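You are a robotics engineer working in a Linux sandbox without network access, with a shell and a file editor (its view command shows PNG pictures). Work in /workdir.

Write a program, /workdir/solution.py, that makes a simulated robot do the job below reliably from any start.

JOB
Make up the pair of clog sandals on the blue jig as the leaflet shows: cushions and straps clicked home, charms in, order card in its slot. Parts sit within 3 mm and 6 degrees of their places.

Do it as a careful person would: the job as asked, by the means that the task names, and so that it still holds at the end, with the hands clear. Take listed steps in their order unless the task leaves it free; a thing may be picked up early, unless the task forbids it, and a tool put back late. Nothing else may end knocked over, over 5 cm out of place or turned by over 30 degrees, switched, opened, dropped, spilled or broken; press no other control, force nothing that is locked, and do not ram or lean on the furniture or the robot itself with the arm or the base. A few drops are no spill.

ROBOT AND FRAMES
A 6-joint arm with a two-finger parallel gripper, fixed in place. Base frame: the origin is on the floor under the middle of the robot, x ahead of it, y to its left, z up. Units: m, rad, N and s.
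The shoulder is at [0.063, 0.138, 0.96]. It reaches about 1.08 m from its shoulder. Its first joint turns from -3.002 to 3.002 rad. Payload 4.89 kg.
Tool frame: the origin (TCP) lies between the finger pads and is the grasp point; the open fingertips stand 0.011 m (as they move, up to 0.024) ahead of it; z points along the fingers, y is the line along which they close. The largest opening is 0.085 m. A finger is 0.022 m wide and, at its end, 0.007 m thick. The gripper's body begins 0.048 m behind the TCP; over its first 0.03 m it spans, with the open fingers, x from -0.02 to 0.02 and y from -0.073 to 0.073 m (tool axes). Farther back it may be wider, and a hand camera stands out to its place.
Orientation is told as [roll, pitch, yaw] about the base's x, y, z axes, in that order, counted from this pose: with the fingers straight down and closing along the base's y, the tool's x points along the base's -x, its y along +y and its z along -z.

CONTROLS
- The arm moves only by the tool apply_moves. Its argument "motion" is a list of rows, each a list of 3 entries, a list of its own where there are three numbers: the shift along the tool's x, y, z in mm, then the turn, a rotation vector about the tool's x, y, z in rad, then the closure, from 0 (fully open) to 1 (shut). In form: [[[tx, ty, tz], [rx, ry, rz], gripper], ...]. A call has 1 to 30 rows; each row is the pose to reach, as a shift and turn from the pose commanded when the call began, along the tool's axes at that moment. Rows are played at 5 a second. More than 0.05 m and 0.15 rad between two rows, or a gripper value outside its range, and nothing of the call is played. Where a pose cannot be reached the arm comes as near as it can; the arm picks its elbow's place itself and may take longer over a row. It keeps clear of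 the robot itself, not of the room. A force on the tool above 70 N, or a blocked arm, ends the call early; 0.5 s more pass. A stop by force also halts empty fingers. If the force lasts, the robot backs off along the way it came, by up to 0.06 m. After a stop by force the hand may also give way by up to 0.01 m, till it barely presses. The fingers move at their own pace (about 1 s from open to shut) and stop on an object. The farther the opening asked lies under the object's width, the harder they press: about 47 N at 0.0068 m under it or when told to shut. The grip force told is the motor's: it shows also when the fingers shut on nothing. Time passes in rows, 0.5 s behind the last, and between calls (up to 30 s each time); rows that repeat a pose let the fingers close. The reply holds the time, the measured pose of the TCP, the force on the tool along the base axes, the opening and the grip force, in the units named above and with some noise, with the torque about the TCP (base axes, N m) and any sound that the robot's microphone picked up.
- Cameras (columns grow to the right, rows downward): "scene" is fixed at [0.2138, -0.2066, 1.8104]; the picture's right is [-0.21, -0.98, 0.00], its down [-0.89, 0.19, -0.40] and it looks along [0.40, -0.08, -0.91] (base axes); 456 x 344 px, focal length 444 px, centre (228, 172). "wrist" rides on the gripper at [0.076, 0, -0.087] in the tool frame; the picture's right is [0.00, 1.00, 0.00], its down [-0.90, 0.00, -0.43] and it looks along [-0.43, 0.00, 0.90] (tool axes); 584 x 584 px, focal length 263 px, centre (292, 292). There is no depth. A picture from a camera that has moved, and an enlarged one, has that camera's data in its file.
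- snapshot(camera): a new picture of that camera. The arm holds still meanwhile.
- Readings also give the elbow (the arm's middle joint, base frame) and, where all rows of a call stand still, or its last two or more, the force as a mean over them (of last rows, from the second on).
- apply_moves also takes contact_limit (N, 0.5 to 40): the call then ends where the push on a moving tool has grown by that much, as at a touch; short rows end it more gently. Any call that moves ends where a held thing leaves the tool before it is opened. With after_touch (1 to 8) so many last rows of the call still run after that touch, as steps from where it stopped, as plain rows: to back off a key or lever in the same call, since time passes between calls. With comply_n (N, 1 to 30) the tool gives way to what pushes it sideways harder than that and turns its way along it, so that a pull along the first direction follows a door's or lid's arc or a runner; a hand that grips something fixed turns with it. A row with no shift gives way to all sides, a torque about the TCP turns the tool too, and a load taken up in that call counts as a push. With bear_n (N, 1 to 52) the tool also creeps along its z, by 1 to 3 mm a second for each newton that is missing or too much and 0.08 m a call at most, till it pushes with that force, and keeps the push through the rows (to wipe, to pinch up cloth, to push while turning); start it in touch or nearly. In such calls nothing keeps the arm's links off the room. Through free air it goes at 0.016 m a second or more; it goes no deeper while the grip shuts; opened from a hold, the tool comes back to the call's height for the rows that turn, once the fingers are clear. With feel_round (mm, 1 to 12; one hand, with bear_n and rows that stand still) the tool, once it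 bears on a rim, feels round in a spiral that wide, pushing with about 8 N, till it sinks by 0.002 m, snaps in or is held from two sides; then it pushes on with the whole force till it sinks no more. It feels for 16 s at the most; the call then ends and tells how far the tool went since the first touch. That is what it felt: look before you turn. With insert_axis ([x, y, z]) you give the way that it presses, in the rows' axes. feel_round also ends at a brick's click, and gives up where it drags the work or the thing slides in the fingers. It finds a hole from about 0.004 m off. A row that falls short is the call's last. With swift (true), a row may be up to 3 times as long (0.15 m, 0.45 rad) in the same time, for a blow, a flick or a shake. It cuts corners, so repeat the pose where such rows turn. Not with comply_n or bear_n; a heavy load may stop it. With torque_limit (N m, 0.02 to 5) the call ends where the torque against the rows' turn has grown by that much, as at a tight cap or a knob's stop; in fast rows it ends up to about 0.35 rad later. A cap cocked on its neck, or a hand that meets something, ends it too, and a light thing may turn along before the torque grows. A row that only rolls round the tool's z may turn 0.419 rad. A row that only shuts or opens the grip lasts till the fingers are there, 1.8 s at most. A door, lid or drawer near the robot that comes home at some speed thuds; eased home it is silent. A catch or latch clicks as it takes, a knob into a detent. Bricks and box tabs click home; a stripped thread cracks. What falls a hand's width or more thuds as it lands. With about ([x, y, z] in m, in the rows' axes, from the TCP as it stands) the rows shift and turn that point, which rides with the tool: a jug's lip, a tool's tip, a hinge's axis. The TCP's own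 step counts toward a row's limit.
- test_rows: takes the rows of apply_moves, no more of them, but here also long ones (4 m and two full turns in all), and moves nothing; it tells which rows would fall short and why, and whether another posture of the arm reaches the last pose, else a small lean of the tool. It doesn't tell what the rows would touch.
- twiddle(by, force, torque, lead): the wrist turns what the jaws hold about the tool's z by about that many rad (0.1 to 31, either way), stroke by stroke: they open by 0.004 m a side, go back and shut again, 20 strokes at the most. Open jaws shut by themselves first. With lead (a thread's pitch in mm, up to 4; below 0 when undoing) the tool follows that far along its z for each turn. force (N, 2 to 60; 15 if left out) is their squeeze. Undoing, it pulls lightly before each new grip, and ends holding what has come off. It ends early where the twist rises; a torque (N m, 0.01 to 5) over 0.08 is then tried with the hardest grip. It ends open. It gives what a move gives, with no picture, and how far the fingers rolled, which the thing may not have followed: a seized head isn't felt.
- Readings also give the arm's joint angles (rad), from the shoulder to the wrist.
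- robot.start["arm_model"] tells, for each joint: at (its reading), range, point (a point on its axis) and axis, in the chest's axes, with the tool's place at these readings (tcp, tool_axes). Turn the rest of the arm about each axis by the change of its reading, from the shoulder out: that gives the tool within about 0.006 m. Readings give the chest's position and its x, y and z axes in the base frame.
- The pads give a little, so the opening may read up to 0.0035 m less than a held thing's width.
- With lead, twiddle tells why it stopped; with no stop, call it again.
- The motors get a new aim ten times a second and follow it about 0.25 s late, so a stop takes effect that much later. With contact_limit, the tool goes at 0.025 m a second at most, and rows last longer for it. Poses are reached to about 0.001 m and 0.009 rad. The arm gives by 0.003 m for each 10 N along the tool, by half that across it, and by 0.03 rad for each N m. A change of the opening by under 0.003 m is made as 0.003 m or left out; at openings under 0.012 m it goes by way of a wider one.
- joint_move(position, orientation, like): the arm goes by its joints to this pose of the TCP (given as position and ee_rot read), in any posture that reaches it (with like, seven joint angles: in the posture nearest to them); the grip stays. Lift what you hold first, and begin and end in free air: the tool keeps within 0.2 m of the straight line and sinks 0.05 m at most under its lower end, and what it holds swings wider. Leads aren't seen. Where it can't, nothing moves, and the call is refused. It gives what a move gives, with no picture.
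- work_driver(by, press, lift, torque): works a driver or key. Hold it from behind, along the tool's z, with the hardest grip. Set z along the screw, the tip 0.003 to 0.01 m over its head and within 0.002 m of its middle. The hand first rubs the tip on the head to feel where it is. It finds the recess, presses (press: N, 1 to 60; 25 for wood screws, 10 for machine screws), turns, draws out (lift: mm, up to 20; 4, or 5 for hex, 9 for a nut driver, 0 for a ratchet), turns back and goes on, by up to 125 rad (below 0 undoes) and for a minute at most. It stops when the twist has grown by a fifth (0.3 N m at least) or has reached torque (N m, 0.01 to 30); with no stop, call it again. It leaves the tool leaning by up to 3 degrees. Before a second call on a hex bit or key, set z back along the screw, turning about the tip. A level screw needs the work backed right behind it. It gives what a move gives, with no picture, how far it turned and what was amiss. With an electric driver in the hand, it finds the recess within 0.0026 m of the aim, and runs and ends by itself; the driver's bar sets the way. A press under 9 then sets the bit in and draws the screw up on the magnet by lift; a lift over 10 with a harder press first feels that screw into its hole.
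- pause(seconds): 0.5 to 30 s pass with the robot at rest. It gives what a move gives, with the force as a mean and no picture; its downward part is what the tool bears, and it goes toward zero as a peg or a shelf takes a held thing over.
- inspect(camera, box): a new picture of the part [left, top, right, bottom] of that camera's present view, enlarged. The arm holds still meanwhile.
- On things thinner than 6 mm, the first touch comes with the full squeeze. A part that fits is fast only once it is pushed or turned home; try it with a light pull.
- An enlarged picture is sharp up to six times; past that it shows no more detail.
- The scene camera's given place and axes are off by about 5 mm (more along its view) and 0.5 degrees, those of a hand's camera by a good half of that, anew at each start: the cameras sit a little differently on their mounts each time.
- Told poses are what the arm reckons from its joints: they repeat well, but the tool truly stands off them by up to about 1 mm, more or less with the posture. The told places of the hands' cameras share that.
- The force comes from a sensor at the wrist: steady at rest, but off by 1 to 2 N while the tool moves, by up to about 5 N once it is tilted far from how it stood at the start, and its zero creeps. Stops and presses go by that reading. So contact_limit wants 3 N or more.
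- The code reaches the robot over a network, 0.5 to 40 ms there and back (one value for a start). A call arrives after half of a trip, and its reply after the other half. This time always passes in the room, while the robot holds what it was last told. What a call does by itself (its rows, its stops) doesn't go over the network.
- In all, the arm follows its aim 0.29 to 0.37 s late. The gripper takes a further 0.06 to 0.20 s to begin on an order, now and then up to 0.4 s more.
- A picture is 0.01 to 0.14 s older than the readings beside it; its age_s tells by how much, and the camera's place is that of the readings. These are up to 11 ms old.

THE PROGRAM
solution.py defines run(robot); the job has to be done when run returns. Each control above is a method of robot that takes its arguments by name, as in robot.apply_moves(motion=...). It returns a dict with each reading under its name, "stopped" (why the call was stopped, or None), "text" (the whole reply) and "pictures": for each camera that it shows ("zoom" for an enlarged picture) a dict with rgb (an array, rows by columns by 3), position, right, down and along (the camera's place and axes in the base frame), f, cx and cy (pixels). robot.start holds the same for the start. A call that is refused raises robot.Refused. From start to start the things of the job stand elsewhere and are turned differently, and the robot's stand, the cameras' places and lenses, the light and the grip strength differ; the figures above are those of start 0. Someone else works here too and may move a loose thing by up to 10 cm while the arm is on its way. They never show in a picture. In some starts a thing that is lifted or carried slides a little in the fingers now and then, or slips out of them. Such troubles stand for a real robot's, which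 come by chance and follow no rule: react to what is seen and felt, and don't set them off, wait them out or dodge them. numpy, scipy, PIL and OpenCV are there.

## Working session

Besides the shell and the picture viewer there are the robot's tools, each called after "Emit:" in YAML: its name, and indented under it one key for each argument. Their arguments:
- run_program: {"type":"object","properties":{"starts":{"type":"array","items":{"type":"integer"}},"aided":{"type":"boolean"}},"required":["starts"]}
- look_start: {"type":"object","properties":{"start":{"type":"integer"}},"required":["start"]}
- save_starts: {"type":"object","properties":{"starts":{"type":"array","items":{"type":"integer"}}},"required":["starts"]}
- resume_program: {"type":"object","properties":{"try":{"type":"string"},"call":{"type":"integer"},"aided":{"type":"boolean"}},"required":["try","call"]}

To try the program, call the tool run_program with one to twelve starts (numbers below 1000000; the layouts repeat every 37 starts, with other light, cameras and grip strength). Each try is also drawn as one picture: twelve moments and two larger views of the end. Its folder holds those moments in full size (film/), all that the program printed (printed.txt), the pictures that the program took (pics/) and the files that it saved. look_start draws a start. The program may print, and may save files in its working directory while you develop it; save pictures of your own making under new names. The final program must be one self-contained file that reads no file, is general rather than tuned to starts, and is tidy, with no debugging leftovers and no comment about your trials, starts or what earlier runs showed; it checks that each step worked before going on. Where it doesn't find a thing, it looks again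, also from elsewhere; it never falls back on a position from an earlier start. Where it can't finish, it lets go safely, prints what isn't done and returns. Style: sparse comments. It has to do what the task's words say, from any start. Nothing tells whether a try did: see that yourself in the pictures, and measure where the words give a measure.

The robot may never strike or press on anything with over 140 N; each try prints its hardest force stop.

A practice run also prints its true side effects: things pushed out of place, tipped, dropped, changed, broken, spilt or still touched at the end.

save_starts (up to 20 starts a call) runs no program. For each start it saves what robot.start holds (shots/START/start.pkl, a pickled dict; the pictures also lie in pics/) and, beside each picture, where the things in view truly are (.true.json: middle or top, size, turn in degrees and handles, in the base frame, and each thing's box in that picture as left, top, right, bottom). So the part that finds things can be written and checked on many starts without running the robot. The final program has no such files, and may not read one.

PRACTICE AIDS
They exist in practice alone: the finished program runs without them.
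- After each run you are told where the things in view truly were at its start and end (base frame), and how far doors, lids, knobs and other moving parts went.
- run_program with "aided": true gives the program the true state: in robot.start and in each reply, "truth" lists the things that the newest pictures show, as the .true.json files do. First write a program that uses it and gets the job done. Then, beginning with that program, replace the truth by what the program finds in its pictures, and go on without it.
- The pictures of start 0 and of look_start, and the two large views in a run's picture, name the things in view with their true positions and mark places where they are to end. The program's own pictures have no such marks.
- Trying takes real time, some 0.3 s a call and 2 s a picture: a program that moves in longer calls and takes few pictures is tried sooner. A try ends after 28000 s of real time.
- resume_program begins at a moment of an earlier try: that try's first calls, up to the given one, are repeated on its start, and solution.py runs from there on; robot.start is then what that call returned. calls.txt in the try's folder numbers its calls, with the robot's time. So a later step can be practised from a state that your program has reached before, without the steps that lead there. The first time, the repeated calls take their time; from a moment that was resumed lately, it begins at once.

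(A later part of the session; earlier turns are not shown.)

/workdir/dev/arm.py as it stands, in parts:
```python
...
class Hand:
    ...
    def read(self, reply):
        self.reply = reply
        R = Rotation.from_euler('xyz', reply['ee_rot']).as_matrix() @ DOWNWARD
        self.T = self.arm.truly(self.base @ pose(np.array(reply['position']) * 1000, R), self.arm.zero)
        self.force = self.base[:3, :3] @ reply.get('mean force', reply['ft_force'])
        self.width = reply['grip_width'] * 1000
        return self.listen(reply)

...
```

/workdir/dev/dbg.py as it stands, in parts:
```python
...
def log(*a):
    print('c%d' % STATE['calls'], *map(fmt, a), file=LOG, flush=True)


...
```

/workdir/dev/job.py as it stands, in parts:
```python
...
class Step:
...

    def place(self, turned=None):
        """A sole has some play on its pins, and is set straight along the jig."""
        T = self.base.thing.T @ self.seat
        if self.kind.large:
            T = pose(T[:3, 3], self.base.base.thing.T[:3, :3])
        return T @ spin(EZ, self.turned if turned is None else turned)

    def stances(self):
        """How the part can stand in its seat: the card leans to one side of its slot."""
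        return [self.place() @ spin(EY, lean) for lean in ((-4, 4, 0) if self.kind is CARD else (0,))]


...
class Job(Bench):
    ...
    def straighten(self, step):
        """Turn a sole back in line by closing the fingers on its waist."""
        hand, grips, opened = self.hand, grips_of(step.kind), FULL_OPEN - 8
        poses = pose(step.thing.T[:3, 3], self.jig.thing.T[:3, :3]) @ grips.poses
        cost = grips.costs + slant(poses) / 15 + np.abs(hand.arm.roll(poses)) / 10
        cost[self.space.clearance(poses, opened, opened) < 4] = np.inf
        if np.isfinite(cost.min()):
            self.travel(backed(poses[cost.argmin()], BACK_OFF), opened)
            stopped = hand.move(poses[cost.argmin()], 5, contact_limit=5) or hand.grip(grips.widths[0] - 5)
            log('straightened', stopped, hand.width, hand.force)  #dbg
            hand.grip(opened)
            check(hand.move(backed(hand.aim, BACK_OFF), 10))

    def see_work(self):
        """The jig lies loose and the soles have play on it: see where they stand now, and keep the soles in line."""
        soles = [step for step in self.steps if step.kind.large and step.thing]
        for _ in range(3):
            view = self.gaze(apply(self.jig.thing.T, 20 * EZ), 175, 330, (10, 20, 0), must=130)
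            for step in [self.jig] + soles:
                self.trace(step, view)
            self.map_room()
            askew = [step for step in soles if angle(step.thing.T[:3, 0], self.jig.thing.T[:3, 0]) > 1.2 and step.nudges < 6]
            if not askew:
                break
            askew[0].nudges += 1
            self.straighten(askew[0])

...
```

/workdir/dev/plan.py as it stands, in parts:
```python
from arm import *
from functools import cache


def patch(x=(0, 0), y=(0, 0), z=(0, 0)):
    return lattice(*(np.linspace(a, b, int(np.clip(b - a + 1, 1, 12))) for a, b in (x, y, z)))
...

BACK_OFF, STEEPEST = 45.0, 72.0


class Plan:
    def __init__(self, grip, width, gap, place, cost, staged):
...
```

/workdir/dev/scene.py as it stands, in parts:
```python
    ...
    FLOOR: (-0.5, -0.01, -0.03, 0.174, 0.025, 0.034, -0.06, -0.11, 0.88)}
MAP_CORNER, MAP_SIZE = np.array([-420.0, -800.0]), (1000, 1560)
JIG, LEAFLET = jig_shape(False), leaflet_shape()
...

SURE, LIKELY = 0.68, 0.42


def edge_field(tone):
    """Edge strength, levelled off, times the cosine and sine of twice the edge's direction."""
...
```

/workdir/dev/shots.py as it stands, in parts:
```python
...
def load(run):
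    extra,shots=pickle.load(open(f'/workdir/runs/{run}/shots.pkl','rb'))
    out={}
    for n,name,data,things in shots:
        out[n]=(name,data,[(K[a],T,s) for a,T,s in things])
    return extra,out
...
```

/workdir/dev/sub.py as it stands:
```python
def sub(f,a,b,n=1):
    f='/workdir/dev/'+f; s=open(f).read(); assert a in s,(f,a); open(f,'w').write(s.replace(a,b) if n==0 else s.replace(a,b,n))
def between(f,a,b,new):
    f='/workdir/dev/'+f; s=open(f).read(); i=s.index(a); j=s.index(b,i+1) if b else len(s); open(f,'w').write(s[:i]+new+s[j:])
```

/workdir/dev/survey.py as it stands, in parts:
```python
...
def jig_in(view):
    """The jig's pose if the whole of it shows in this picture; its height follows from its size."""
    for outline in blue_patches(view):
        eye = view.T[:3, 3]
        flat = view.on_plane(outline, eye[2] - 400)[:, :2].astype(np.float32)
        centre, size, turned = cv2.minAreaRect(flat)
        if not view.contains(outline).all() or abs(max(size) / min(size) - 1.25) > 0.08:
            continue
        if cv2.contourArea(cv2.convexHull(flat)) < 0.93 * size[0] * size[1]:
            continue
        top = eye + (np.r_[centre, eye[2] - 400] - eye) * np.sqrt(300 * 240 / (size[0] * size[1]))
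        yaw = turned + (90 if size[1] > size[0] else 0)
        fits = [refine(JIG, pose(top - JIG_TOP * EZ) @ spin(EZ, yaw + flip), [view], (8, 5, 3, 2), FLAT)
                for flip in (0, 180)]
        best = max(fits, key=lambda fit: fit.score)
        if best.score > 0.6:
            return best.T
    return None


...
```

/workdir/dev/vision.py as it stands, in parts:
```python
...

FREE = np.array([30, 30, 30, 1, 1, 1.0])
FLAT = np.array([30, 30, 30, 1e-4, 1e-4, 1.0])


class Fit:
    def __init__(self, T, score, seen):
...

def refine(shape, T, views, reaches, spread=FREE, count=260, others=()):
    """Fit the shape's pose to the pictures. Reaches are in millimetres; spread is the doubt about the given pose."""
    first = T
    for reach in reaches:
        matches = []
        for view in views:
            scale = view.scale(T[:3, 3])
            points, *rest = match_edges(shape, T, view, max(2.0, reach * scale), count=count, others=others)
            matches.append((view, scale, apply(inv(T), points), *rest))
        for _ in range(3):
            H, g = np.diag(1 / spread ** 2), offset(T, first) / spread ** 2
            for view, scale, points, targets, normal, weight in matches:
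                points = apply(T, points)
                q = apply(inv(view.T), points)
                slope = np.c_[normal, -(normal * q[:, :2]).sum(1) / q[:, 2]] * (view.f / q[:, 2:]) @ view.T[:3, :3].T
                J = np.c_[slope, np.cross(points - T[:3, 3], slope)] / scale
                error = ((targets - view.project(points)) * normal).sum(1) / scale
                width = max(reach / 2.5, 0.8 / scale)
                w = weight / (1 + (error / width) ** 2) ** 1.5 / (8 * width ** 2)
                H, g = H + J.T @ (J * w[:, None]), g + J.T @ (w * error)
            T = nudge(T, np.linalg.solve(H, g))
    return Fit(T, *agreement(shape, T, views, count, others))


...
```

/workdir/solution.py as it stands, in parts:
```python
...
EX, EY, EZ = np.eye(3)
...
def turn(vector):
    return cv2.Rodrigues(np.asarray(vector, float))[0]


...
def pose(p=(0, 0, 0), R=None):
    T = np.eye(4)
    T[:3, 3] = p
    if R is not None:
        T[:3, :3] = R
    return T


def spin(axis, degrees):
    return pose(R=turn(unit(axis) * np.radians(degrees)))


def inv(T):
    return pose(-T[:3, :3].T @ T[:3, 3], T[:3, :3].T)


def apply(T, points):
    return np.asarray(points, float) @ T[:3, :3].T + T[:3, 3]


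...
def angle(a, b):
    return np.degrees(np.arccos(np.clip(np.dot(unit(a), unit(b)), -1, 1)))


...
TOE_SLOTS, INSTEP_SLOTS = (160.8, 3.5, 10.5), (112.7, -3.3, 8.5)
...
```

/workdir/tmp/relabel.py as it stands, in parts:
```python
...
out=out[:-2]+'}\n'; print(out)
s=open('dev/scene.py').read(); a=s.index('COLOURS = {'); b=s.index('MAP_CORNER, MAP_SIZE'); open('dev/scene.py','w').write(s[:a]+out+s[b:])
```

```bash
cd /workdir; cat dev/bench.py; cat dev/dbg.py
```

```text
from survey import *

HOME = pose([0, 0, 260], DOWNWARD)
NEAR_SIDES = [(x, side * y) for side in (1, -1) for x, y in ((-90, 240), (-90, 410), (120, 410), (120, 240))[::side]]
ELSEWHERE = [(100, 0), (-110, 0), (-80, -560), (150, -560), (300, -360), (300, 360)]


class Bench:
    """Gets about over the bench and keeps track of what lies on it."""

    def __init__(self, robot):
        self.hand, self.scene, self.space = Hand(robot), Scene(), None
        self.dice = np.random.default_rng(0)

    def map_room(self, *without):
        self.space = Space(self.scene, self.hand.arm, [thing for thing in self.scene.loose if thing not in without])

    def raised(self, T, height):
        """The nearest pose in reach at that height or above."""
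        T = pose(np.r_[T[:2, 3], max(T[2, 3], height)], T[:3, :3])
        ways = [unit((goal - T[:3, 3]) * [1, 1, 0]) for goal in (self.hand.arm.shoulder, HOME[:3, 3])]
        poses = np.array([pose(distance * way) @ T for distance in range(0, 121, 8) for way in ways])
        return poses[self.hand.arm.links(poses, 0.8)[0].argmax()]

    def route(self, A, B, widths, load):
        hand = self.hand
        for height in range(60, 421, 20):
            up, over = self.raised(A, height), self.raised(B, height)
            middle = hand.sweep(up, over)
            if self.space.path_clear([up] + middle, widths, load, 8):
                rise = hand.line(up, start=A) if np.linalg.norm(offset(A, up)) > 1 else []
                fall = hand.line(B, start=over) if np.linalg.norm(offset(B, over)) > 1 else []
                return rise + middle + fall
        return None

    def travel(self, T, width=None, load=None):
        """Go to T through free air."""
        hand = self.hand
        widths = (hand.width, hand.width if width is None else width)
        path = self.route(hand.aim, T, widths, load)
        if path is None:
            home = hand.arm.with_roll(HOME[:3, 3], -EZ, hand.arm.roll(hand.aim) / 2 + hand.arm.roll(T) / 2)
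            legs = self.route(hand.aim, home, widths, load), self.route(home, T, widths, load)
            if None in legs:
                raise Trouble('there is no free way')
            path = legs[0] + legs[1]
        check(hand.play(path + [T] * 3, width))
        hand.aim = hand.T

    def gaze(self, point, radius, distance, slants, earlier=(), must=None, hidden_by=None):
        """A picture of that spot from a free place, as far round as may be from the earlier ones."""
        hand, poses, sights = self.hand, [], []
        for off in np.radians(slants):
            for around in np.radians(np.arange(0, 360, 30) if off else [0]):
                axis = turn(EZ * around) @ EY
                sight = turn(axis * off) @ -EZ
                for share in (0.35, 0.7, 1.0) if off else (0,):
                    for yaw in np.radians(np.arange(0, 360, 30)):
                        R = turn(axis * off * share) @ turn(EZ * yaw) @ DOWNWARD
                        poses.append(pose(point - distance * sight - R @ hand.mount[:3, 3], R))
                        sights.append((*sight, off))
        poses, sights = np.array(poses), np.array(sights)
        q = np.einsum('ni,nij->nj', sights[:, :3], (poses @ hand.mount)[:, :3, :3])
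        across, down = np.degrees(np.arctan2(q[:, 0], q[:, 2])), np.degrees(np.arctan2(q[:, 1], q[:, 2]))
        half = np.degrees(np.arctan((must or radius) / distance))
        cost = np.abs(down + 17) / 40 + np.abs(across) / 40 + np.abs(sights[:, 3] - np.radians(slants[0])) * 5
        cost += 0.5 * np.max([down + half - 8, half - down - 47, np.abs(across) + half - 47, 0 * down], 0)
        cost += np.abs(hand.arm.roll(poses) - hand.arm.roll(hand.aim)) / 3
        cost += np.linalg.norm(poses[:, :3, 3] - hand.aim[:3, 3], axis=1) / 600
        for view in earlier:
            apart = np.degrees(np.arccos(np.clip(sights[:, :3] @ unit(point - view.T[:3, 3]), -1, 1)))
            cost += np.maximum(65 - apart, 0) / 12
        if hidden_by is not None:
            rays = point - sights[:, None, :3] * np.arange(3, 120, 3)[:, None]
            cost += 3 * (rays[..., 2] < height_at(hidden_by, rays)).any(1)
        cost[self.space.clearance(poses, 0, FULL_OPEN, 20) <= 20] = np.inf
        if np.isinf(cost.min()):
            raise Trouble('there is no place to look from')
        self.travel(poses[cost.argmin()], FULL_OPEN)
        return self.scene.weigh(hand.look(point + np.r_[level(circle(radius, n=8), 0), [EZ * min(radius, 45)]], 3))

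    def get_bearings(self):
        """Find the jig, the camera's true mount and the leaflet; the jig gives the work frame."""
        hand, scene = self.hand, self.scene
        for enough in (0.85, 0.8, 0.7):
            jig = find_jig(hand)
            if jig is not None:
                hand.set_frame(jig)
                jig, quality = calibrate(hand)
                hand.set_frame(jig)
                log('jig', inv(hand.base), quality, 'mount', inv(MOUNT) @ hand.mount, 'zero', hand.arm.zero * 300)  #dbg
                if quality > enough:
                    break
        else:
            raise Trouble('the jig was not found')
        for y in (0, 60, -60):
            T = pose([0, y, 300], turn(-EY * 0.8) @ DOWNWARD)
            check(hand.play(hand.sweep(hand.aim, T) + [T]))
            leaflet = find_leaflet(hand.look())
            if leaflet is not None:
                scene.fix(LEAFLET, leaflet)
                break
        else:
            raise Trouble('the leaflet was not found')
        T = pose([76, 0, 290], DOWNWARD)
        check(hand.play(hand.sweep(hand.aim, T) + [T]))
        scene.learn_light([hand.look()])
        self.map_room()

    def survey(self, spots):
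        views = [self.gaze(np.array([x, y, 0.0]), 200, 390, (0, 10, 20, 30, 40), must=150) for x, y in spots]
        self.scene.review(views)
        self.map_room()
        keep('survey', views, self.scene.loose)  #dbg
        log('missing', [(k.name, self.scene.missing(k)) for k in KINDS if self.scene.missing(k)], 'least', min([(round(t.score, 2), t.kind.name) for t in self.scene.loose] or [0]))  #dbg

    def look_round(self, point, radius=140):
        views = []
        for _ in range(2):
            views.append(self.gaze(np.r_[point[:2], 0], radius + 40, 2.7 * radius, (15, 25, 35), views, radius))
        self.scene.review(views)
        self.map_room()
        keep('round', views, self.scene.loose)  #dbg
        log('missing', [(k.name, self.scene.missing(k)) for k in KINDS if self.scene.missing(k)])  #dbg

    def seek(self, *spots):
        """Look for what is missing: round these spots, all over the bench and closely on the jig, each time from other places."""
        def astray(points):
            return np.array(points)[..., :2] + self.dice.uniform(-25, 25, 2)

        looks = [(self.look_round, astray(spot), 75) for spot in spots] + [(self.survey, astray(ELSEWHERE)), (self.survey, astray(NEAR_SIDES))]
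        for look, *where in looks + [(self.look_round, astray([x, 0]), 90) for x in (70, -70)]:
            if any(map(self.scene.missing, KINDS)):
                look(*where)

    def close_ups(self, thing):
        kind, views = thing.kind, []
        self.map_room(thing)
        hidden_by = self.space.heights
        self.map_room()
        distance, slants = (330, (20, 30, 40)) if kind.large else (165, (45, 35, 25, 12)) if kind.small else (195, (33, 43, 23, 10))
        for _ in range(3 if kind.small else 2):
            radius = kind.size / 2 + (15 if kind.large else 28)
            views.append(self.gaze(thing.middle, radius, distance, slants, views, kind.size / 2, hidden_by))
        return views

    def examine(self, thing):
        """Look closely at a loose part and put its pose right."""
        scene, kind = self.scene, thing.kind
        views = self.close_ups(thing)
        scene.loose.remove(thing)
        seats = [T for other, T in scene.seats + CARD_RACKS if other is kind and np.linalg.norm(apply(T, kind.middle) - thing.middle) < kind.size / 3]
        found = max((scene.settle(kind, T, views) for T in [thing.T] + seats), key=lambda t: t.score)
        if kind.small or found.score < SURE:
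            for view in views[:2]:
                other = scene.identify(kind, view, view.project(thing.middle), 8 * view.scale(thing.middle), views)
                found = max(found, other, key=lambda t: t.score)
        if found.score < SURE - 0.05:
            found = max(scene.either_way(found, views), scene.tumbled(kind, thing.middle, views), key=lambda t: t.score)
        keep('examine', views, [found])  #dbg
        log('examined', kind.name, found.score, found.T, 'tilt', angle(found.T[:3, 2], EZ), 'moved', found.middle - thing.middle)  #dbg
        thing.score = found.score
        if found.score < thing.needs:
            scene.phantoms.append(thing)
            raise Trouble(f'the {kind.name} is not where it was seen')
        thing.T = found.T
        scene.loose.append(thing)

    def free_spots(self, kind):
        """Up to three roomy places on the board, the nearer the better."""
        heights, shoulder, spots = self.space.heights, self.hand.arm.shoulder, []
        flat = cv2.distanceTransform(np.uint8(np.abs(heights) < 0.5), cv2.DIST_L2, 3)
        free = cv2.distanceTransform(np.uint8(heights < 0.5), cv2.DIST_L2, 3)
        x, y = np.indices(heights.shape) + MAP_CORNER[:, None, None]
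        score = np.minimum(np.minimum(free, 75), flat + 67 - kind.size / 2) - 0.03 * np.hypot(x - shoulder[0], y - shoulder[1])
        score[flat < min(kind.size / 2, 60) + 5] = -np.inf
        while len(spots) < 3 and np.isfinite(score.max()):
            i = np.unravel_index(score.argmax(), score.shape)
            spots.append(np.array([x[i], y[i], 0]))
            score[np.hypot(x - x[i], y - y[i]) < 90] = -np.inf
        return spots

    def stages(self, kind, T):
        """Ways to set a part down on the board, grouped by stance, the handiest stance first."""
        tilt, spots = angle(T[:3, 2], EZ), self.free_spots(kind)
        if kind.small:
            ups = np.array(charm_ups(45, 82, tilt)[:3 if tilt > 120 else 2 if tilt > 60 else 1])
            ups = ups @ turn(EZ * np.arctan2(T[2, 1], T[2, 0])).T
        else:
            ups = [EZ] + [EX, -EX] * int(tilt > 150) + [R[2] for R in kind.stances(T[:3, :3]) if R[2, 2] < 0.9]
        for up in ups:
            places = []
            for spot in spots:
                for yaw in range(0, 360, 30):
                    R = turn(EZ * np.radians(yaw)) @ tipped(np.eye(3), up)
                    place = self.scene.rest(kind, pose(spot - R @ kind.middle, R))
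                    if np.abs(height_at(self.space.roomy, apply(place, kind.dust))).max() < 0.5:
                        places.append(place)
            yield places
import pickle, time, sys, re
LOG = open('log.txt', 'w')
STATE = {'n': 0, 'calls': 0, 't0': time.process_time()}


def fmt(x):
    if isinstance(x, np.ndarray):
        if x.shape == (4, 4):
            return fmt(x[:3, 3]) + 'r' + fmt(np.degrees(rotvec(x)))
        return '[' + ' '.join('%.1f' % v for v in x.ravel()) + ']'
    return '%.2f' % x if isinstance(x, (float, np.floating)) else str(x)


def log(*a):
    print('c%d' % STATE['calls'], *map(fmt, a), file=LOG, flush=True)


def keep(name, views, things):
    STATE['n'] += 1
    data = [dict(jpg=cv2.imencode('.jpg', v.rgb, [1, 96])[1], f=v.f, cx=v.centre[0] + .5, cy=v.centre[1] + .5, T=v.T, tool=v.tool, width=v.width) for v in views]
    SHOTS.append((STATE['n'], name, data, [(t.kind.name, t.T, t.score) for t in things]))
    log('   shot', STATE['n'], name, *['%s %.2f' % (t.kind.name, t.score) for t in things[:2]])


SHOTS = []


class Spy:
    def __init__(self, robot):
        self.robot = robot

    def __getattr__(self, name):
        f = getattr(self.robot, name)
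        if name in ('start', 'Refused'):
            return f

        def call(**k):
            STATE['calls'] += 1
            r = f(**k)
            print('c%d' % STATE['calls'], name, {a: b for a, b in k.items() if a != 'motion'}, len(k.get('motion', [])), re.sub(r'(joint angles|elbow|chest position|chest axes|joints allow)[^|]*\|? ?', '', r['text'].replace('\n', ' | '))[:700], file=TEXT, flush=True)
            return r
        return call


TEXT = open('text.txt', 'w')
plain_run = run


def audit(robot):
    job = STATE['job']
    hand = job.hand
    if 'truth' not in robot.start:
        return
    jig = Thing(JIG_KIND, np.eye(4))
    job.refit(jig, [hand.look(jig.points(), 5)], doubt=1.5)
    seen = {}
    for box in ([0, 0, 292, 584], [292, 0, 584, 584]):
        r = robot.inspect(camera='wrist', box=box)
        for t in r['truth'] if isinstance(r['truth'], list) else r['truth']['things']:
            seen[t['name'], tuple(t['centre'])] = t
    for step in job.steps:
        b = step.base
        T = step.seat
        while b.base:
            T, b = b.seat @ T, b.base
        want = apply(jig.T @ T, step.kind.middle)
        key = step.kind.name.split()[-1] if not step.kind.small else step.kind.name
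        key = {'heel': 'clog heel', 'strap': step.kind.name}.get(key, key)
        c = [(np.linalg.norm(apply(hand.base, np.array(t['centre']) * 1000) - want), i, t) for i, t in enumerate(seen.values()) if key in t['name']]
        if c:
            d, _, t = min(c)
            log('AUDIT', step.name, apply(hand.base, np.array(t['centre']) * 1000) - want, 'yaw', t['yaw'] + np.degrees(rotvec(hand.base)[2]), 'tilt', t['tilt'])
        else:
            log('AUDIT', step.name, 'unseen')


def run(robot):
    try:
        plain_run(Spy(robot))
        audit(robot)
    finally:
        job = STATE.get('job')
        log('cpu', time.process_time() - STATE['t0'])
        extra = job and dict(base=job.hand.base, mount=job.hand.mount, shoulder=job.hand.arm.shoulder, board=job.scene.board, richness=job.scene.richness, leaflet=job.scene.fixed[-1][1])
        pickle.dump((extra, SHOTS), open('shots.pkl', 'wb'))
```

```bash
cd /workdir; for d in runs/030_start*; do echo "## $d $(grep -h ' jig ' $d/log.txt | head -1 | sed 's/.*mount/mount/')"; grep -h "draw out\|move aside" $d/log.txt; python3 - $d <<'E'
import sys,re,numpy as np
rows=[]
for l in open(sys.argv[1]+'/log.txt'):
    m=re.match(r'c\d+ AUDIT (.*?) \[(.*?)\] yaw (\S+) tilt (\S+)',l)
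    if m: rows.append((round(float(np.linalg.norm([float(v) for v in m[2].split()])),1),m[1],m[2],m[3],m[4]))
    elif 'AUDIT' in l: print('  ',l.strip())
for r in sorted(rows,reverse=True)[:4]: print('  ',r)
print('   max tilt',sorted(((float(r[4]),r[1]) for r in rows),reverse=True)[:3])
E
done
```

```text
## runs/030_start121 mount [1.6 -1.1 -3.8]r[0.2 -0.1 0.0] zero -0.13
   c637 AUDIT left instep strap unseen
   c637 AUDIT right instep strap unseen
   (105.4, 'left toe strap', '-1.0 -105.4 0.0', '-0.02', '0')
   (2.0, 'left sole', '-1.1 1.7 -0.3', '-0.02', '0')
   (1.7, 'left daisy 1', '-1.0 1.3 0.6', '-104.02', '0')
   (1.3, 'left stud', '-0.9 0.9 -0.2', '-86.02', '0')
   max tilt [(0.0, 'right toe strap'), (0.0, 'right stud'), (0.0, 'right sole')]
## runs/030_start122 mount [2.0 1.6 2.9]r[-0.3 -0.3 0.1] zero -0.19
   c694 AUDIT left instep strap unseen
   c694 AUDIT right instep strap unseen
   (105.8, 'right toe strap', '-1.2 105.8 0.2', '180.00', '0')
   (2.4, 'right daisy 2', '-1.9 1.2 0.8', '4.00', '0')
   (2.2, 'left daisy 2', '-2.0 0.3 0.8', '-90.00', '0')
   (2.2, 'left daisy 1', '-2.0 0.2 0.8', '-45.00', '0')
   max tilt [(0.0, 'right toe strap'), (0.0, 'right stud'), (0.0, 'right sole')]
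## runs/030_start126 mount [3.3 0.3 -1.1]r[0.4 -0.4 0.4] zero 1.53
c299 draw out [6.0 0.0 0.0]
   c793 AUDIT left instep strap unseen
   c793 AUDIT right instep strap unseen
   (103.5, 'left toe strap', '-0.0 -103.5 0.6', '0.14', '0')
   (3.9, 'left sole', '0.2 3.9 0.3', '0.14', '0')
   (3.5, 'left daisy 2', '-0.2 3.3 1.1', '45.14', '0')
   (2.7, 'right daisy 2', '1.2 2.2 1.1', '-0.86', '0')
   max tilt [(4.0, 'order card'), (0.0, 'right toe strap'), (0.0, 'right stud')]
## runs/030_start127 mount [1.4 0.6 3.0]r[-0.1 -0.0 -0.2] zero 0.45
   c624 AUDIT left instep strap unseen
   c624 AUDIT right instep strap unseen
   (107.5, 'right toe strap', '-0.6 107.5 -0.3', '-0.02', '0')
   (2.3, 'left sole', '-0.2 2.2 -0.6', '-0.02', '0')
   (2.0, 'left toe strap', '-0.7 1.9 -0.3', '-0.02', '0')
   (1.7, 'order card', '-1.3 1.0 -0.6', '-90.02', '0')
   max tilt [(0.0, 'right toe strap'), (0.0, 'right stud'), (0.0, 'right sole')]
## runs/030_start128 mount [0.4 -0.5 -7.9]r[0.0 0.0 0.3] zero -0.36
   c584 AUDIT left instep strap unseen
   c584 AUDIT right instep strap unseen
   (105.5, 'right toe strap', '-0.1 105.5 0.3', '180.05', '0')
   (1.3, 'right daisy 1', '0.6 0.8 0.9', '45.05', '0')
   (1.2, 'right daisy 2', '0.7 -0.5 0.9', '0.05', '0')
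   (1.2, 'left daisy 2', '-0.8 -0.0 0.9', '0.05', '0')
   max tilt [(0.0, 'right toe strap'), (0.0, 'right stud'), (0.0, 'right sole')]
## runs/030_start129 mount [1.1 0.6 7.8]r[0.3 -0.1 -0.0] zero 0.74
c123 draw out [4.2 4.2 0.0]
   c716 AUDIT left instep strap unseen
   c716 AUDIT right instep strap unseen
   (107.6, 'right toe strap', '-0.0 107.6 0.2', '180.97', '0')
   (3.0, 'right stud', '-2.2 2.0 -0.1', '173.97', '0')
   (2.9, 'left daisy 2', '-0.1 2.8 0.7', '-134.03', '0')
   (2.8, 'right daisy 2', '-2.2 1.6 0.7', '90.97', '0')
   max tilt [(4.0, 'order card'), (0.0, 'right toe strap'), (0.0, 'right stud')]
## runs/030_start130 mount [-3.4 -1.1 3.9]r[0.1 -0.1 0.1] zero 0.29
   c611 AUDIT left instep strap unseen
   c611 AUDIT right instep strap unseen
   (106.4, 'right toe strap', '-0.5 106.4 0.1', '180.00', '0')
   (1.5, 'right heel tip', '-0.9 0.9 -0.7', '-0.00', '0')
   (1.5, 'right daisy 2', '-0.5 1.2 0.7', '138.00', '0')
   (1.3, 'right daisy 1', '-0.5 1.0 0.7', '-1.00', '0')
   max tilt [(0.0, 'right toe strap'), (0.0, 'right stud'), (0.0, 'right sole')]
## runs/030_start54 mount [-0.7 -2.5 8.1]r[0.0 -0.0 0.0] zero -2.06
   c593 AUDIT left instep strap unseen
   c593 AUDIT right instep strap unseen
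   (104.5, 'right toe strap', '1.2 104.5 -0.0', '179.84', '0')
   (2.4, 'order card', '-0.9 -2.2 -0.3', '-90.16', '3')
   (2.2, 'left heel tip', '0.0 -2.1 -0.8', '-0.16', '0')
   (2.2, 'left daisy 2', '1.2 -1.8 0.5', '-45.16', '0')
   max tilt [(3.0, 'order card'), (0.0, 'right toe strap'), (0.0, 'right stud')]
```

```bash
cd /workdir; grep -n -B32 -A22 "TROUBLE the order card" runs/030_start126/log.txt | cut -c1-190
```

```text
530-c697    shot 182 in hand stud 0.93
531-c698 refit instep strap 0.76 0.41 [1.1 -0.1] 0.07 -> [12.8 -58.7] 179.71
532-c698    shot 183 refit instep strap 0.76
533-c703    landed 3 [-0.2 0.4 -0.4] [-0.1 -0.2 0.0]
534-c704    lowered [0.4 0.1 1.0] short 0.56 [2.1 -0.3 1.9] stopped in row 8: the force on the tool changed by as much a
535-c707 refit stud 0.88 0.72 [0.0 -0.0] 0.22 -> [12.9 -58.7] 179.93
536-c707    shot 184 refit stud 0.88
537-c707 == order card 1
538-c709 trace jig 0.82 0.64 moved 0.74 -> [-1.3 0.7] -0.28
539-c709    shot 185 trace jig 0.82
540-c709 trace left sole 0.80 0.55 moved 1.23 -> [-100.1 58.3] -0.20
541-c709    shot 186 trace left sole 0.80
542-c709 trace right sole 0.77 0.54 moved 0.94 -> [-100.3 -54.8] -0.15
543-c709    shot 187 trace right sole 0.77
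544-c713    shot 188 examine order card 0.81
545-c713 examined order card 0.81 [147.8 -199.5 3.7]r[-0.0 -6.7 0.0] tilt 6.67 moved [-0.7 -0.3 0.6]
546-c713 plan direct cost 0.10 w 1.60 gap 6.00 short 0.00 slants 6.67 0.00 place [134.2 -0.3 16.5]r[0.0 -0.0 -0.3]
547-c715    shot 189 hover order card 0.95
548-c715 hover 0.95 [-0.3 0.1 -0.0] [0.0 0.3 -0.2]
549-c717 gripped 1.60 of 1.60 force 40.40 [0.9 -0.4 0.2] None [0.1 0.0 -0.2]
550-c721 in hand 0.92 0.92 [-0.3 0.1 -0.1] [-0.1 -0.1 -0.1]
551-c721    shot 190 in hand order card 0.92
552-c723 refit jig 0.82 0.17 [0.1 0.1] -0.02 -> [-0.7 0.4] -0.27
553-c723    shot 191 refit jig 0.82
554-c726    landed 1 [-0.1 0.1 0.1] [0.3 0.0 0.0]
555-c727    lowered [0.3 -0.1 0.0] short 0 [-0.1 -0.5 -0.1] stopped in row 18: the force on the tool changed by as much 
556-c730 refit order card 0.63 1.00 [0.2 -0.2] -0.17 -> [134.5 -0.4] -0.44
557-c730    shot 192 refit order card 0.63
558-c734 refit jig 0.46 0.17 [0.3 0.5] -0.01 -> [-0.4 0.9] -0.28
559-c734    shot 193 refit jig 0.46
560-c734    shot 194 sits order card 0.74
561-c734 sits? 0.74 3.68 4.11 [0.1 2.9 -1.6]
562:c734 TROUBLE the order card does not sit in its place
563-c740    shot 195 round order card 0.00
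564-c740 missing []
565-c740 == order card 3
566-c742 trace jig 0.85 0.58 moved 1.04 -> [-1.4 0.7] -0.28
567-c742    shot 196 trace jig 0.85
568-c742 trace left sole 0.68 0.47 moved 0.66 -> [-100.3 57.9] 0.05
569-c742    shot 197 trace left sole 0.68
570-c742 trace right sole 0.90 0.50 moved 0.37 -> [-100.6 -54.2] -0.51
571-c742    shot 198 trace right sole 0.90
572-c746    shot 199 examine order card 0.84
573-c746 examined order card 0.84 [134.2 0.4 17.2]r[0.1 -3.8 -0.4] tilt 3.80 moved [-0.3 -2.8 2.3]
574-c747 refit order card 0.52 1.00 [-0.3 -0.2] 0.01 -> [134.3 0.1] -0.27
575-c747    shot 200 refit order card 0.52
576-c751 refit jig 0.71 0.17 [-0.3 0.3] -0.02 -> [-0.7 1.2] -0.30
577-c751    shot 201 refit jig 0.71
578-c751    shot 202 sits order card 0.96
579-c751 sits? 0.96 1.47 4.29 [0.3 0.6 -0.1]
580-c753 trace jig 0.82 0.58 moved 1.24 -> [-1.8 0.7] -0.29
581-c753    shot 203 trace jig 0.82
582-c753 trace left sole 0.70 0.48 moved 0.81 -> [-100.6 57.8] 0.04
583-c753    shot 204 trace left sole 0.70
584-c753 trace right sole 0.86 0.51 moved 0.40 -> [-101.0 -54.2] -0.50
```

```bash
cd /workdir; grep -l -i jig -r shots start0 runs --include=*.true.json 2>/dev/null | head; python3 - <<'E'
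import json,glob,collections
c=collections.Counter()
for f in glob.glob('shots/*/pics/*.true.json')+glob.glob('start0/pics/*.true.json'):
    d=json.load(open(f))
    for t in (d if isinstance(d,list) else d['things']): c[t['name']]+=1
print(c)
print(json.dumps(d)[:900])
E
ls runs/030_start126 runs/030_start126/film start0/pics
```

```text
Counter({'daisy charm': 162, 'pinned heel tip': 92, 'clog heel': 92, 'heel cushion': 92, 'stud charm': 78, 'toe strap': 66, 'left clog sole': 46, 'right clog sole': 46, 'order card': 46, 'instep strap': 16})
{"time_s": 0.0, "things": [{"name": "pinned heel tip", "centre": [0.653, 0.009, 0.771], "size": [0.058, 0.056, 0.045], "yaw": 142.0, "tilt": 0, "foot_top_z": [0.749, 0.794], "box": [153, 131, 173, 149]}, {"name": "clog heel", "centre": [0.713, 0.069, 0.757], "size": [0.058, 0.056, 0.016], "yaw": 129.0, "tilt": 0, "foot_top_z": [0.749, 0.765], "box": [146, 125, 164, 137]}, {"name": "left clog sole", "centre": [0.615, -0.127, 0.769], "size": [0.237, 0.08, 0.04], "yaw": -45.0, "tilt": 0, "foot_top_z": [0.749, 0.789], "box": [164, 139, 231, 160]}, {"name": "daisy charm", "centre": [0.774, -0.081, 0.759], "size": [0.021, 0.021, 0.02], "yaw": 174.0, "tilt": 0, "foot_top_z": [0.749, 0.768]}, {"name": "daisy charm", "centre": [0.941, -0.151, 0.75], "size": [0.021, 0.021, 0.02], "yaw": -36.0, "tilt": 180, "foot_top_z": [0.74, 0.759]}, {"name": "stud charm", "centre": [0.766, -0.008, 0.759], "size
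runs/030_start126:
calls.txt
film
film.png
log.txt
pics
printed.txt
shots.pkl
solution.py
text.txt

runs/030_start126/film:
00_0s.png
01_38s.png
02_104s.png
03_151s.png
04_242s.png
05_351s.png
06_543s.png
07_750s.png
08_977s.png
09_1150s.png
10_1346s.png
11_1513s.png

start0/pics:
000_scene.json
000_scene.png
000_wrist.json
000_wrist.png
```

View /workdir/start0/pics/000_scene.png

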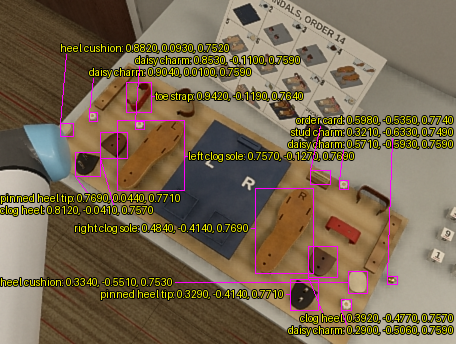

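```bash
cd /workdir; cat > tmp/toe.py <<'E'
import re,glob,sys,numpy as np
out=[]
for d in sorted(sum([glob.glob(f'runs/{r}_start*') for r in sys.argv[1:]],[])):
    try: L=open(d+'/log.txt').read()
    except: continue
    if 'made up' not in open(d+'/printed.txt').read(): continue
    tr={}
    for name in('jig','left sole','right sole'):
        tr[name]=[(float(m[1]),float(m[2]),float(m[3])) for m in re.finditer(r'trace '+name+r' \S+ \S+ moved \S+ -> \[(\S+) (\S+)\] (\S+)',L)][-4:]
    s=d[5:]
    for name,side in(('left sole',1),('right sole',-1)):
        v=[]
        for (jx,jy,ja),(x,y,a) in zip(tr['jig'],tr[name]):
            c,sn=np.cos(np.radians(ja)),np.sin(np.radians(ja))
            X,Y=c*(x-jx)+sn*(y-jy),-sn*(x-jx)+c*(y-jy)
            v.append((X+98.5,Y-side*56.3,a-ja,Y-side*56.3+161*np.radians(a-ja)))
        v=np.array(v); m=np.median(v,0); out.append((side,*m))
        s+='  | dx %5.1f dy %5.1f yaw %5.2f toe %5.1f (sd %.1f)'%(*m,v[:,3].std())
    print(s,' nudges',L.count('straightened'))
o=np.array(out)
for side in(1,-1): print(side,o[o[:,0]==side][:,1:].mean(0).round(2),o[o[:,0]==side][:,1:].std(0).round(2))
E
python3 tmp/toe.py 022 023 024 025 026 027 030
```

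```text
022_start46  | dx  -0.8 dy  -0.6 yaw  0.40 toe   0.5 (sd 0.1)  | dx  -0.3 dy   1.2 yaw -0.34 toe   0.2 (sd 0.1)  nudges 0
022_start54  | dx   1.1 dy   0.6 yaw  0.99 toe   3.3 (sd 0.4)  | dx  -1.3 dy   1.5 yaw  0.72 toe   3.8 (sd 0.4)  nudges 0
022_start56  | dx  -0.8 dy   1.2 yaw -0.09 toe   0.9 (sd 0.1)  | dx  -0.5 dy   1.0 yaw -0.35 toe   0.1 (sd 0.3)  nudges 1
024_start47  | dx   0.4 dy  -0.2 yaw  0.04 toe  -0.1 (sd 0.2)  | dx   0.2 dy   0.6 yaw -0.31 toe  -0.3 (sd 0.1)  nudges 0
024_start48  | dx  -0.5 dy  -0.5 yaw  0.98 toe   2.3 (sd 0.2)  | dx  -1.1 dy   0.3 yaw  0.33 toe   1.2 (sd 0.1)  nudges 0
024_start54  | dx  -0.1 dy  -0.6 yaw -0.31 toe  -1.5 (sd 0.1)  | dx  -0.8 dy   0.5 yaw -0.91 toe  -2.0 (sd 0.0)  nudges 3
025_start37  | dx   1.0 dy  -0.3 yaw -0.17 toe  -0.8 (sd 0.1)  | dx   0.4 dy   0.3 yaw  0.14 toe   0.7 (sd 0.2)  nudges 0
025_start40  | dx  -0.1 dy  -0.1 yaw  0.10 toe   0.2 (sd 0.1)  | dx   0.0 dy   0.5 yaw -0.15 toe   0.1 (sd 0.2)  nudges 0
026_start111  | dx   0.5 dy   0.1 yaw  0.29 toe   1.0 (sd 0.2)  | dx  -0.8 dy   0.8 yaw -0.09 toe   0.6 (sd 0.1)  nudges 0
026_start112  | dx   0.2 dy  -0.2 yaw  0.35 toe   0.8 (sd 0.1)  | dx  -0.4 dy   1.3 yaw -0.45 toe   0.1 (sd 0.3)  nudges 0
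026_start115  | dx  -0.3 dy   0.3 yaw  0.19 toe   0.8 (sd 0.5)  | dx  -0.4 dy   0.6 yaw -0.57 toe  -1.0 (sd 0.2)  nudges 0
026_start116  | dx  -0.2 dy   0.0 yaw  0.49 toe   1.4 (sd 0.1)  | dx  -1.4 dy   1.1 yaw -0.40 toe   0.1 (sd 0.1)  nudges 0
026_start117  | dx  -0.3 dy  -0.3 yaw  0.51 toe   1.2 (sd 0.2)  | dx   0.3 dy   0.4 yaw -0.04 toe   0.3 (sd 0.3)  nudges 0
026_start118  | dx   0.4 dy  -0.5 yaw  0.02 toe  -0.4 (sd 0.2)  | dx  -0.1 dy   0.7 yaw -0.50 toe  -0.7 (sd 0.2)  nudges 0
027_start119  | dx   0.9 dy  -0.2 yaw  0.32 toe   0.7 (sd 0.0)  | dx   0.9 dy   0.5 yaw  0.19 toe   1.0 (sd 0.1)  nudges 0
027_start120  | dx  -0.2 dy   0.4 yaw -0.01 toe   0.3 (sd 0.2)  | dx  -0.4 dy   0.1 yaw -0.28 toe  -0.7 (sd 0.1)  nudges 0
027_start121  | dx   0.2 dy  -0.5 yaw  0.57 toe   1.1 (sd 0.1)  | dx  -0.4 dy   1.1 yaw -0.13 toe   0.8 (sd 0.0)  nudges 0
027_start123  | dx  -0.5 dy  -2.0 yaw  0.42 toe  -0.8 (sd 0.2)  | dx  -0.2 dy   1.8 yaw -0.38 toe   0.8 (sd 0.1)  nudges 0
027_start124  | dx   0.5 dy  -0.3 yaw -0.01 toe  -0.4 (sd 0.1)  | dx   0.1 dy  -0.1 yaw -0.12 toe  -0.5 (sd 0.0)  nudges 0
027_start125  | dx  -0.9 dy   0.4 yaw -0.07 toe   0.2 (sd 0.4)  | dx   0.4 dy  -0.6 yaw -0.38 toe  -1.7 (sd 0.1)  nudges 0
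030_start121  | dx  -0.9 dy  -0.3 yaw  0.26 toe   0.4 (sd 0.1)  | dx  -0.6 dy   1.2 yaw -0.42 toe  -0.1 (sd 0.1)  nudges 0
030_start122  | dx  -1.4 dy   0.3 yaw  0.08 toe   0.4 (sd 0.1)  | dx  -1.0 dy   0.8 yaw  0.16 toe   1.3 (sd 0.2)  nudges 0
030_start126  | dx  -0.6 dy   0.4 yaw  0.33 toe   1.3 (sd 0.2)  | dx  -0.4 dy   0.8 yaw -0.19 toe   0.3 (sd 0.2)  nudges 0
030_start127  | dx   0.1 dy  -0.3 yaw  0.19 toe   0.2 (sd 0.1)  | dx   0.2 dy   0.6 yaw -0.64 toe  -1.2 (sd 0.3)  nudges 0
030_start128  | dx  -0.8 dy   0.0 yaw -0.23 toe  -0.6 (sd 0.1)  | dx   0.1 dy   0.2 yaw -0.19 toe  -0.3 (sd 0.3)  nudges 0
030_start129  | dx   0.1 dy  -0.6 yaw  0.70 toe   1.3 (sd 0.3)  | dx  -1.6 dy   0.8 yaw  0.20 toe   1.3 (sd 0.2)  nudges 0
030_start130  | dx  -0.5 dy  -1.2 yaw  0.37 toe  -0.1 (sd 0.2)  | dx  -0.4 dy   1.1 yaw -0.53 toe  -0.4 (sd 0.1)  nudges 0
030_start54  | dx   0.7 dy  -0.5 yaw  0.26 toe   0.3 (sd 0.2)  | dx   0.1 dy   0.9 yaw  0.21 toe   1.4 (sd 0.1)  nudges 0
1 [-0.11 -0.2   0.25  0.49] [0.63 0.57 0.32 0.96]
-1 [-0.34  0.72 -0.19  0.19] [0.58 0.5  0.34 1.11]
```

```bash
cd /workdir; for f in $(grep -l straightened runs/0[12]*_start*/log.txt); do echo "## $f"; grep -v shot $f | grep -B3 -A3 straightened | grep "trace\|straightened" | sed 's/ moved [^ ]* / /' | cut -c1-90; done | head -120
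```

```text
## runs/022_start56/log.txt
c517 trace jig 0.84 0.60 -> [-1.6 -0.1] -0.22
c517 trace left sole 0.78 0.52 -> [-100.6 57.5] -1.68
c517 trace right sole 0.82 0.67 -> [-100.5 -55.2] -0.31
c520 straightened None 58.50 [0.5 -1.3 1.2]
c524 trace jig 0.85 0.64 -> [-1.6 0.0] -0.21
c524 trace left sole 0.81 0.52 -> [-100.7 58.3] -0.44
c524 trace right sole 0.72 0.69 -> [-100.4 -55.7] 0.00
## runs/024_start54/log.txt
c593 trace jig 0.87 0.57 -> [0.3 -2.0] -0.04
c593 trace left sole 0.80 0.43 -> [-98.1 53.5] -0.17
c593 trace right sole 0.79 0.45 -> [-99.3 -57.0] -1.34
c596 straightened None 58.00 [0.3 0.4 0.8]
c600 trace jig 0.82 0.64 -> [0.0 -0.7] -0.14
c600 trace left sole 0.82 0.51 -> [-98.5 55.0] -0.29
c600 trace right sole 0.73 0.50 -> [-99.3 -57.6] -0.48
c912 trace jig 0.79 0.59 -> [0.6 -0.9] -0.11
c912 trace left sole 0.82 0.50 -> [-97.8 55.4] -0.64
c912 trace right sole 0.86 0.47 -> [-98.7 -56.2] -1.50
c915 straightened None 58.30 [0.1 0.8 0.6]
c919 trace jig 0.83 0.62 -> [0.7 -0.7] -0.12
c919 trace left sole 0.81 0.53 -> [-97.8 55.6] -0.58
c919 trace right sole 0.70 0.51 -> [-98.9 -56.7] -0.73
c1029 trace jig 0.75 0.56 -> [0.8 -1.4] -0.12
c1029 trace left sole 0.76 0.44 -> [-98.2 54.5] -0.38
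c1029 trace right sole 0.89 0.48 -> [-99.2 -56.9] -1.05
c1032 straightened None 58.00 [0.1 0.8 0.4]
c1036 trace jig 0.82 0.59 -> [0.3 -0.7] -0.14
c1036 trace left sole 0.82 0.53 -> [-98.1 55.5] -0.52
c1036 trace right sole 0.70 0.52 -> [-99.3 -57.8] -0.50
## runs/025_start50/log.txt
c427 trace jig 0.82 0.61 -> [-0.4 0.3] -0.03
c427 trace left sole 0.71 0.69 -> [-98.3 57.3] 1.30
c427 trace right sole 0.89 0.69 -> [-99.3 -55.4] -0.15
c430 straightened None 58.10 [-1.1 0.8 1.3]
c434 trace jig 0.80 0.65 -> [0.1 -0.3] -0.02
c434 trace left sole 0.79 0.68 -> [-98.2 56.5] 1.03
c434 trace right sole 0.73 0.71 -> [-98.9 -56.4] 0.16
c689 trace jig 0.79 0.59 -> [0.0 -0.2] -0.02
c689 trace left sole 0.77 0.52 -> [-98.1 55.6] 1.63
c689 trace right sole 0.83 0.54 -> [-99.0 -55.7] -0.36
c692 straightened None 58.10 [-0.7 0.7 2.5]
c696 trace jig 0.79 0.63 -> [0.2 -0.3] -0.03
c696 trace left sole 0.79 0.56 -> [-98.1 56.0] 0.21
c696 trace right sole 0.75 0.54 -> [-98.7 -56.3] -0.05
## runs/026_start113/log.txt
c813 trace jig 0.83 0.65 -> [-0.2 0.4] -0.04
c813 trace left sole 0.85 0.55 -> [-99.1 56.2] 0.10
c813 trace right sole 0.73 0.52 -> [-100.2 -55.8] -1.34
c816 straightened None 58.40 [-0.4 0.2 0.7]
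c820 trace jig 0.84 0.63 -> [0.2 0.4] -0.03
c820 trace left sole 0.83 0.53 -> [-98.8 56.2] 0.01
c820 trace right sole 0.71 0.52 -> [-99.6 -55.5] -0.51
c835 trace jig 0.87 0.63 -> [0.4 -0.3] -0.04
c835 trace left sole 0.90 0.51 -> [-98.8 55.0] 0.24
c835 trace right sole 0.76 0.41 -> [-99.8 -55.2] -1.88
c838 straightened None 58.40 [-0.2 -0.1 1.0]
c842 trace jig 0.85 0.63 -> [0.0 0.0] -0.04
c842 trace left sole 0.86 0.53 -> [-98.9 55.8] 0.05
c842 trace right sole 0.77 0.52 -> [-99.7 -55.5] -0.42
c872 trace jig 0.82 0.64 -> [0.1 0.1] -0.05
c872 trace left sole 0.85 0.53 -> [-98.9 55.8] 0.04
c872 trace right sole 0.70 0.48 -> [-100.1 -55.1] -2.74
c875 straightened None 58.00 [0.5 -1.4 0.6]
c879 trace jig 0.84 0.63 -> [0.2 0.2] -0.04
c879 trace left sole 0.86 0.52 -> [-98.8 55.9] 0.06
c879 trace right sole 0.68 0.54 -> [-99.6 -55.3] -0.64
```

```bash
cd /workdir/dev; cat > e1.py <<'E'
from sub import *
between('job.py','    def place(self, turned=None):','    def stances(self):','''    def place(self, turned=None):
        T = self.base.thing.T @ self.seat
        return (self.in_line(T) if self.kind.large else T) @ spin(EZ, self.turned if turned is None else turned)

    def in_line(self, T):
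        """A sole has some play on its pins: T turned about them so that the toe lies at its place on the jig."""
        jig = self.base.base.thing.T
        aside = apply(inv(jig), T[:3, 3])[1] - self.base.seat[1, 3]
        return pose(T[:3, 3], jig[:3, :3] @ turn(-EZ * aside / TOE_SLOTS[0]))

''')
sub('job.py',"poses = pose(step.thing.T[:3, 3], self.jig.thing.T[:3, :3]) @ grips.poses","poses = step.in_line(step.thing.T) @ grips.poses")
sub('job.py',"askew = [step for step in soles if angle(step.thing.T[:3, 0], self.jig.thing.T[:3, 0]) > 1.2 and step.nudges < 6]",
 "askew = [step for step in soles if step.nudges < 9\n                     and angle(step.thing.T[:3, 0], step.in_line(step.thing.T)[:3, 0]) > 0.7 + 0.1 * step.nudges]")
sub('scene.py',"\n\nSURE, LIKELY = 0.68, 0.42\n","")
sub('scene.py',"MAP_CORNER, MAP_SIZE =","SURE, LIKELY = 0.68, 0.42\nMAP_CORNER, MAP_SIZE =")
sub('plan.py',"\n\nBACK_OFF, STEEPEST = 45.0, 72.0\n","")
sub('plan.py',"from functools import cache\n","from functools import cache\n\nBACK_OFF, STEEPEST = 45.0, 72.0\n")
sub('vision.py',"\n\nFREE = np.array([30, 30, 30, 1, 1, 1.0])\nFLAT = np.array([30, 30, 30, 1e-4, 1e-4, 1.0])\n","")
sub('vision.py',"reaches, spread=FREE, count","reaches, spread, count")
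sub('survey.py',"[view], (8, 5, 3, 2), FLAT)","[view], (8, 5, 3, 2), np.array([30, 30, 30, 1e-4, 1e-4, 1]))")
E
cat sub.py; grep -n "FREE\|FLAT" *.py | grep -v "^ex\|mfit"; python3 e1.py && rm e1.py; sed -n 20,40p job.py
cat > head.py <<'E'
"""Makes up a pair of clog sandals on the blue jig, in the leaflet's order.

Parts are found by fitting their meshes to the wrist camera's pictures. Each is picked up, seen again in
the fingers, lowered into its seat by touch, pressed home where it has to click, and checked.
Lengths are in millimetres. The work frame is the jig's: x toward the leaflet, y to the left, z up from the board.
"""
from contextlib import suppress
from copy import copy
from functools import cache

import cv2
import numpy as np
from scipy.optimize import least_squares, linprog
from scipy.spatial.transform import Rotation

E
cd ..; python3 dev/build.py --final; python3 tmp/names.py; grep -n "log(\|keep(\|STATE\|dbg" solution.py | grep -v "np.log"; awk 'length>140' solution.py | wc -l; python3 -m pyflakes solution.py 2>&1 | head; head -30 solution.py
```

```text
def sub(f,a,b,n=1):
    f='/workdir/dev/'+f; s=open(f).read(); assert a in s,(f,a); open(f,'w').write(s.replace(a,b) if n==0 else s.replace(a,b,n))
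def between(f,a,b,new):
    f='/workdir/dev/'+f; s=open(f).read(); i=s.index(a); j=s.index(b,i+1) if b else len(s); open(f,'w').write(s[:i]+new+s[j:])
e1.py:20:sub('vision.py',"\n\nFREE = np.array([30, 30, 30, 1, 1, 1.0])\nFLAT = np.array([30, 30, 30, 1e-4, 1e-4, 1.0])\n","")
e1.py:21:sub('vision.py',"reaches, spread=FREE, count","reaches, spread, count")
e1.py:22:sub('survey.py',"[view], (8, 5, 3, 2), FLAT)","[view], (8, 5, 3, 2), np.array([30, 30, 30, 1e-4, 1e-4, 1]))")
survey.py:29:        fits = [refine(JIG, pose(top - JIG_TOP * EZ) @ spin(EZ, yaw + flip), [view], (8, 5, 3, 2), FLAT)
vision.py:65:FREE = np.array([30, 30, 30, 1, 1, 1.0])
vision.py:66:FLAT = np.array([30, 30, 30, 1e-4, 1e-4, 1.0])
vision.py:74:def refine(shape, T, views, reaches, spread=FREE, count=260, others=()):
        return self is other or (self.base is not None and self.base.stands_on(other))

    def place(self, turned=None):
        T = self.base.thing.T @ self.seat
        return (self.in_line(T) if self.kind.large else T) @ spin(EZ, self.turned if turned is None else turned)

    def in_line(self, T):
        """A sole has some play on its pins: T turned about them so that the toe lies at its place on the jig."""
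        jig = self.base.base.thing.T
        aside = apply(inv(jig), T[:3, 3])[1] - self.base.seat[1, 3]
        return pose(T[:3, 3], jig[:3, :3] @ turn(-EZ * aside / TOE_SLOTS[0]))

    def stances(self):
        """How the part can stand in its seat: the card leans to one side of its slot."""
        return [self.place() @ spin(EY, lean) for lean in ((-4, 4, 0) if self.kind is CARD else (0,))]


def leaflet_steps():
    jig = Step('jig', JIG_KIND, None, (0, 0, 0), 0, 0)
    jig.thing, rounds = Thing(JIG_KIND, np.eye(4)), []
    for side, word, sole_kind in ((1, 'left', LEFT_SOLE), (-1, 'right', RIGHT_SOLE)):
2263 lines
undefined set()
unused set() set()
5
python3.13: No module named pyflakes
"""Makes up a pair of clog sandals on the blue jig, in the leaflet's order.

Parts are found by fitting their meshes to the wrist camera's pictures. Each is picked up, seen again in
the fingers, lowered into its seat by touch, pressed home where it has to click, and checked.
Lengths are in millimetres. The work frame is the jig's: x toward the leaflet, y to the left, z up from the board.
"""
from contextlib import suppress
from copy import copy
from functools import cache

import cv2
import numpy as np
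from scipy.optimize import least_squares, linprog
from scipy.spatial.transform import Rotation

EX, EY, EZ = np.eye(3)
NEAREST = 30.0


def unit(v):
    v = np.asarray(v, float)
    return v / np.maximum(np.linalg.norm(v, axis=-1, keepdims=True), 1e-12)


def turn(vector):
    return cv2.Rodrigues(np.asarray(vector, float))[0]


def rotvec(R):
    return Rotation.from_matrix(R[:3, :3]).as_rotvec()
```

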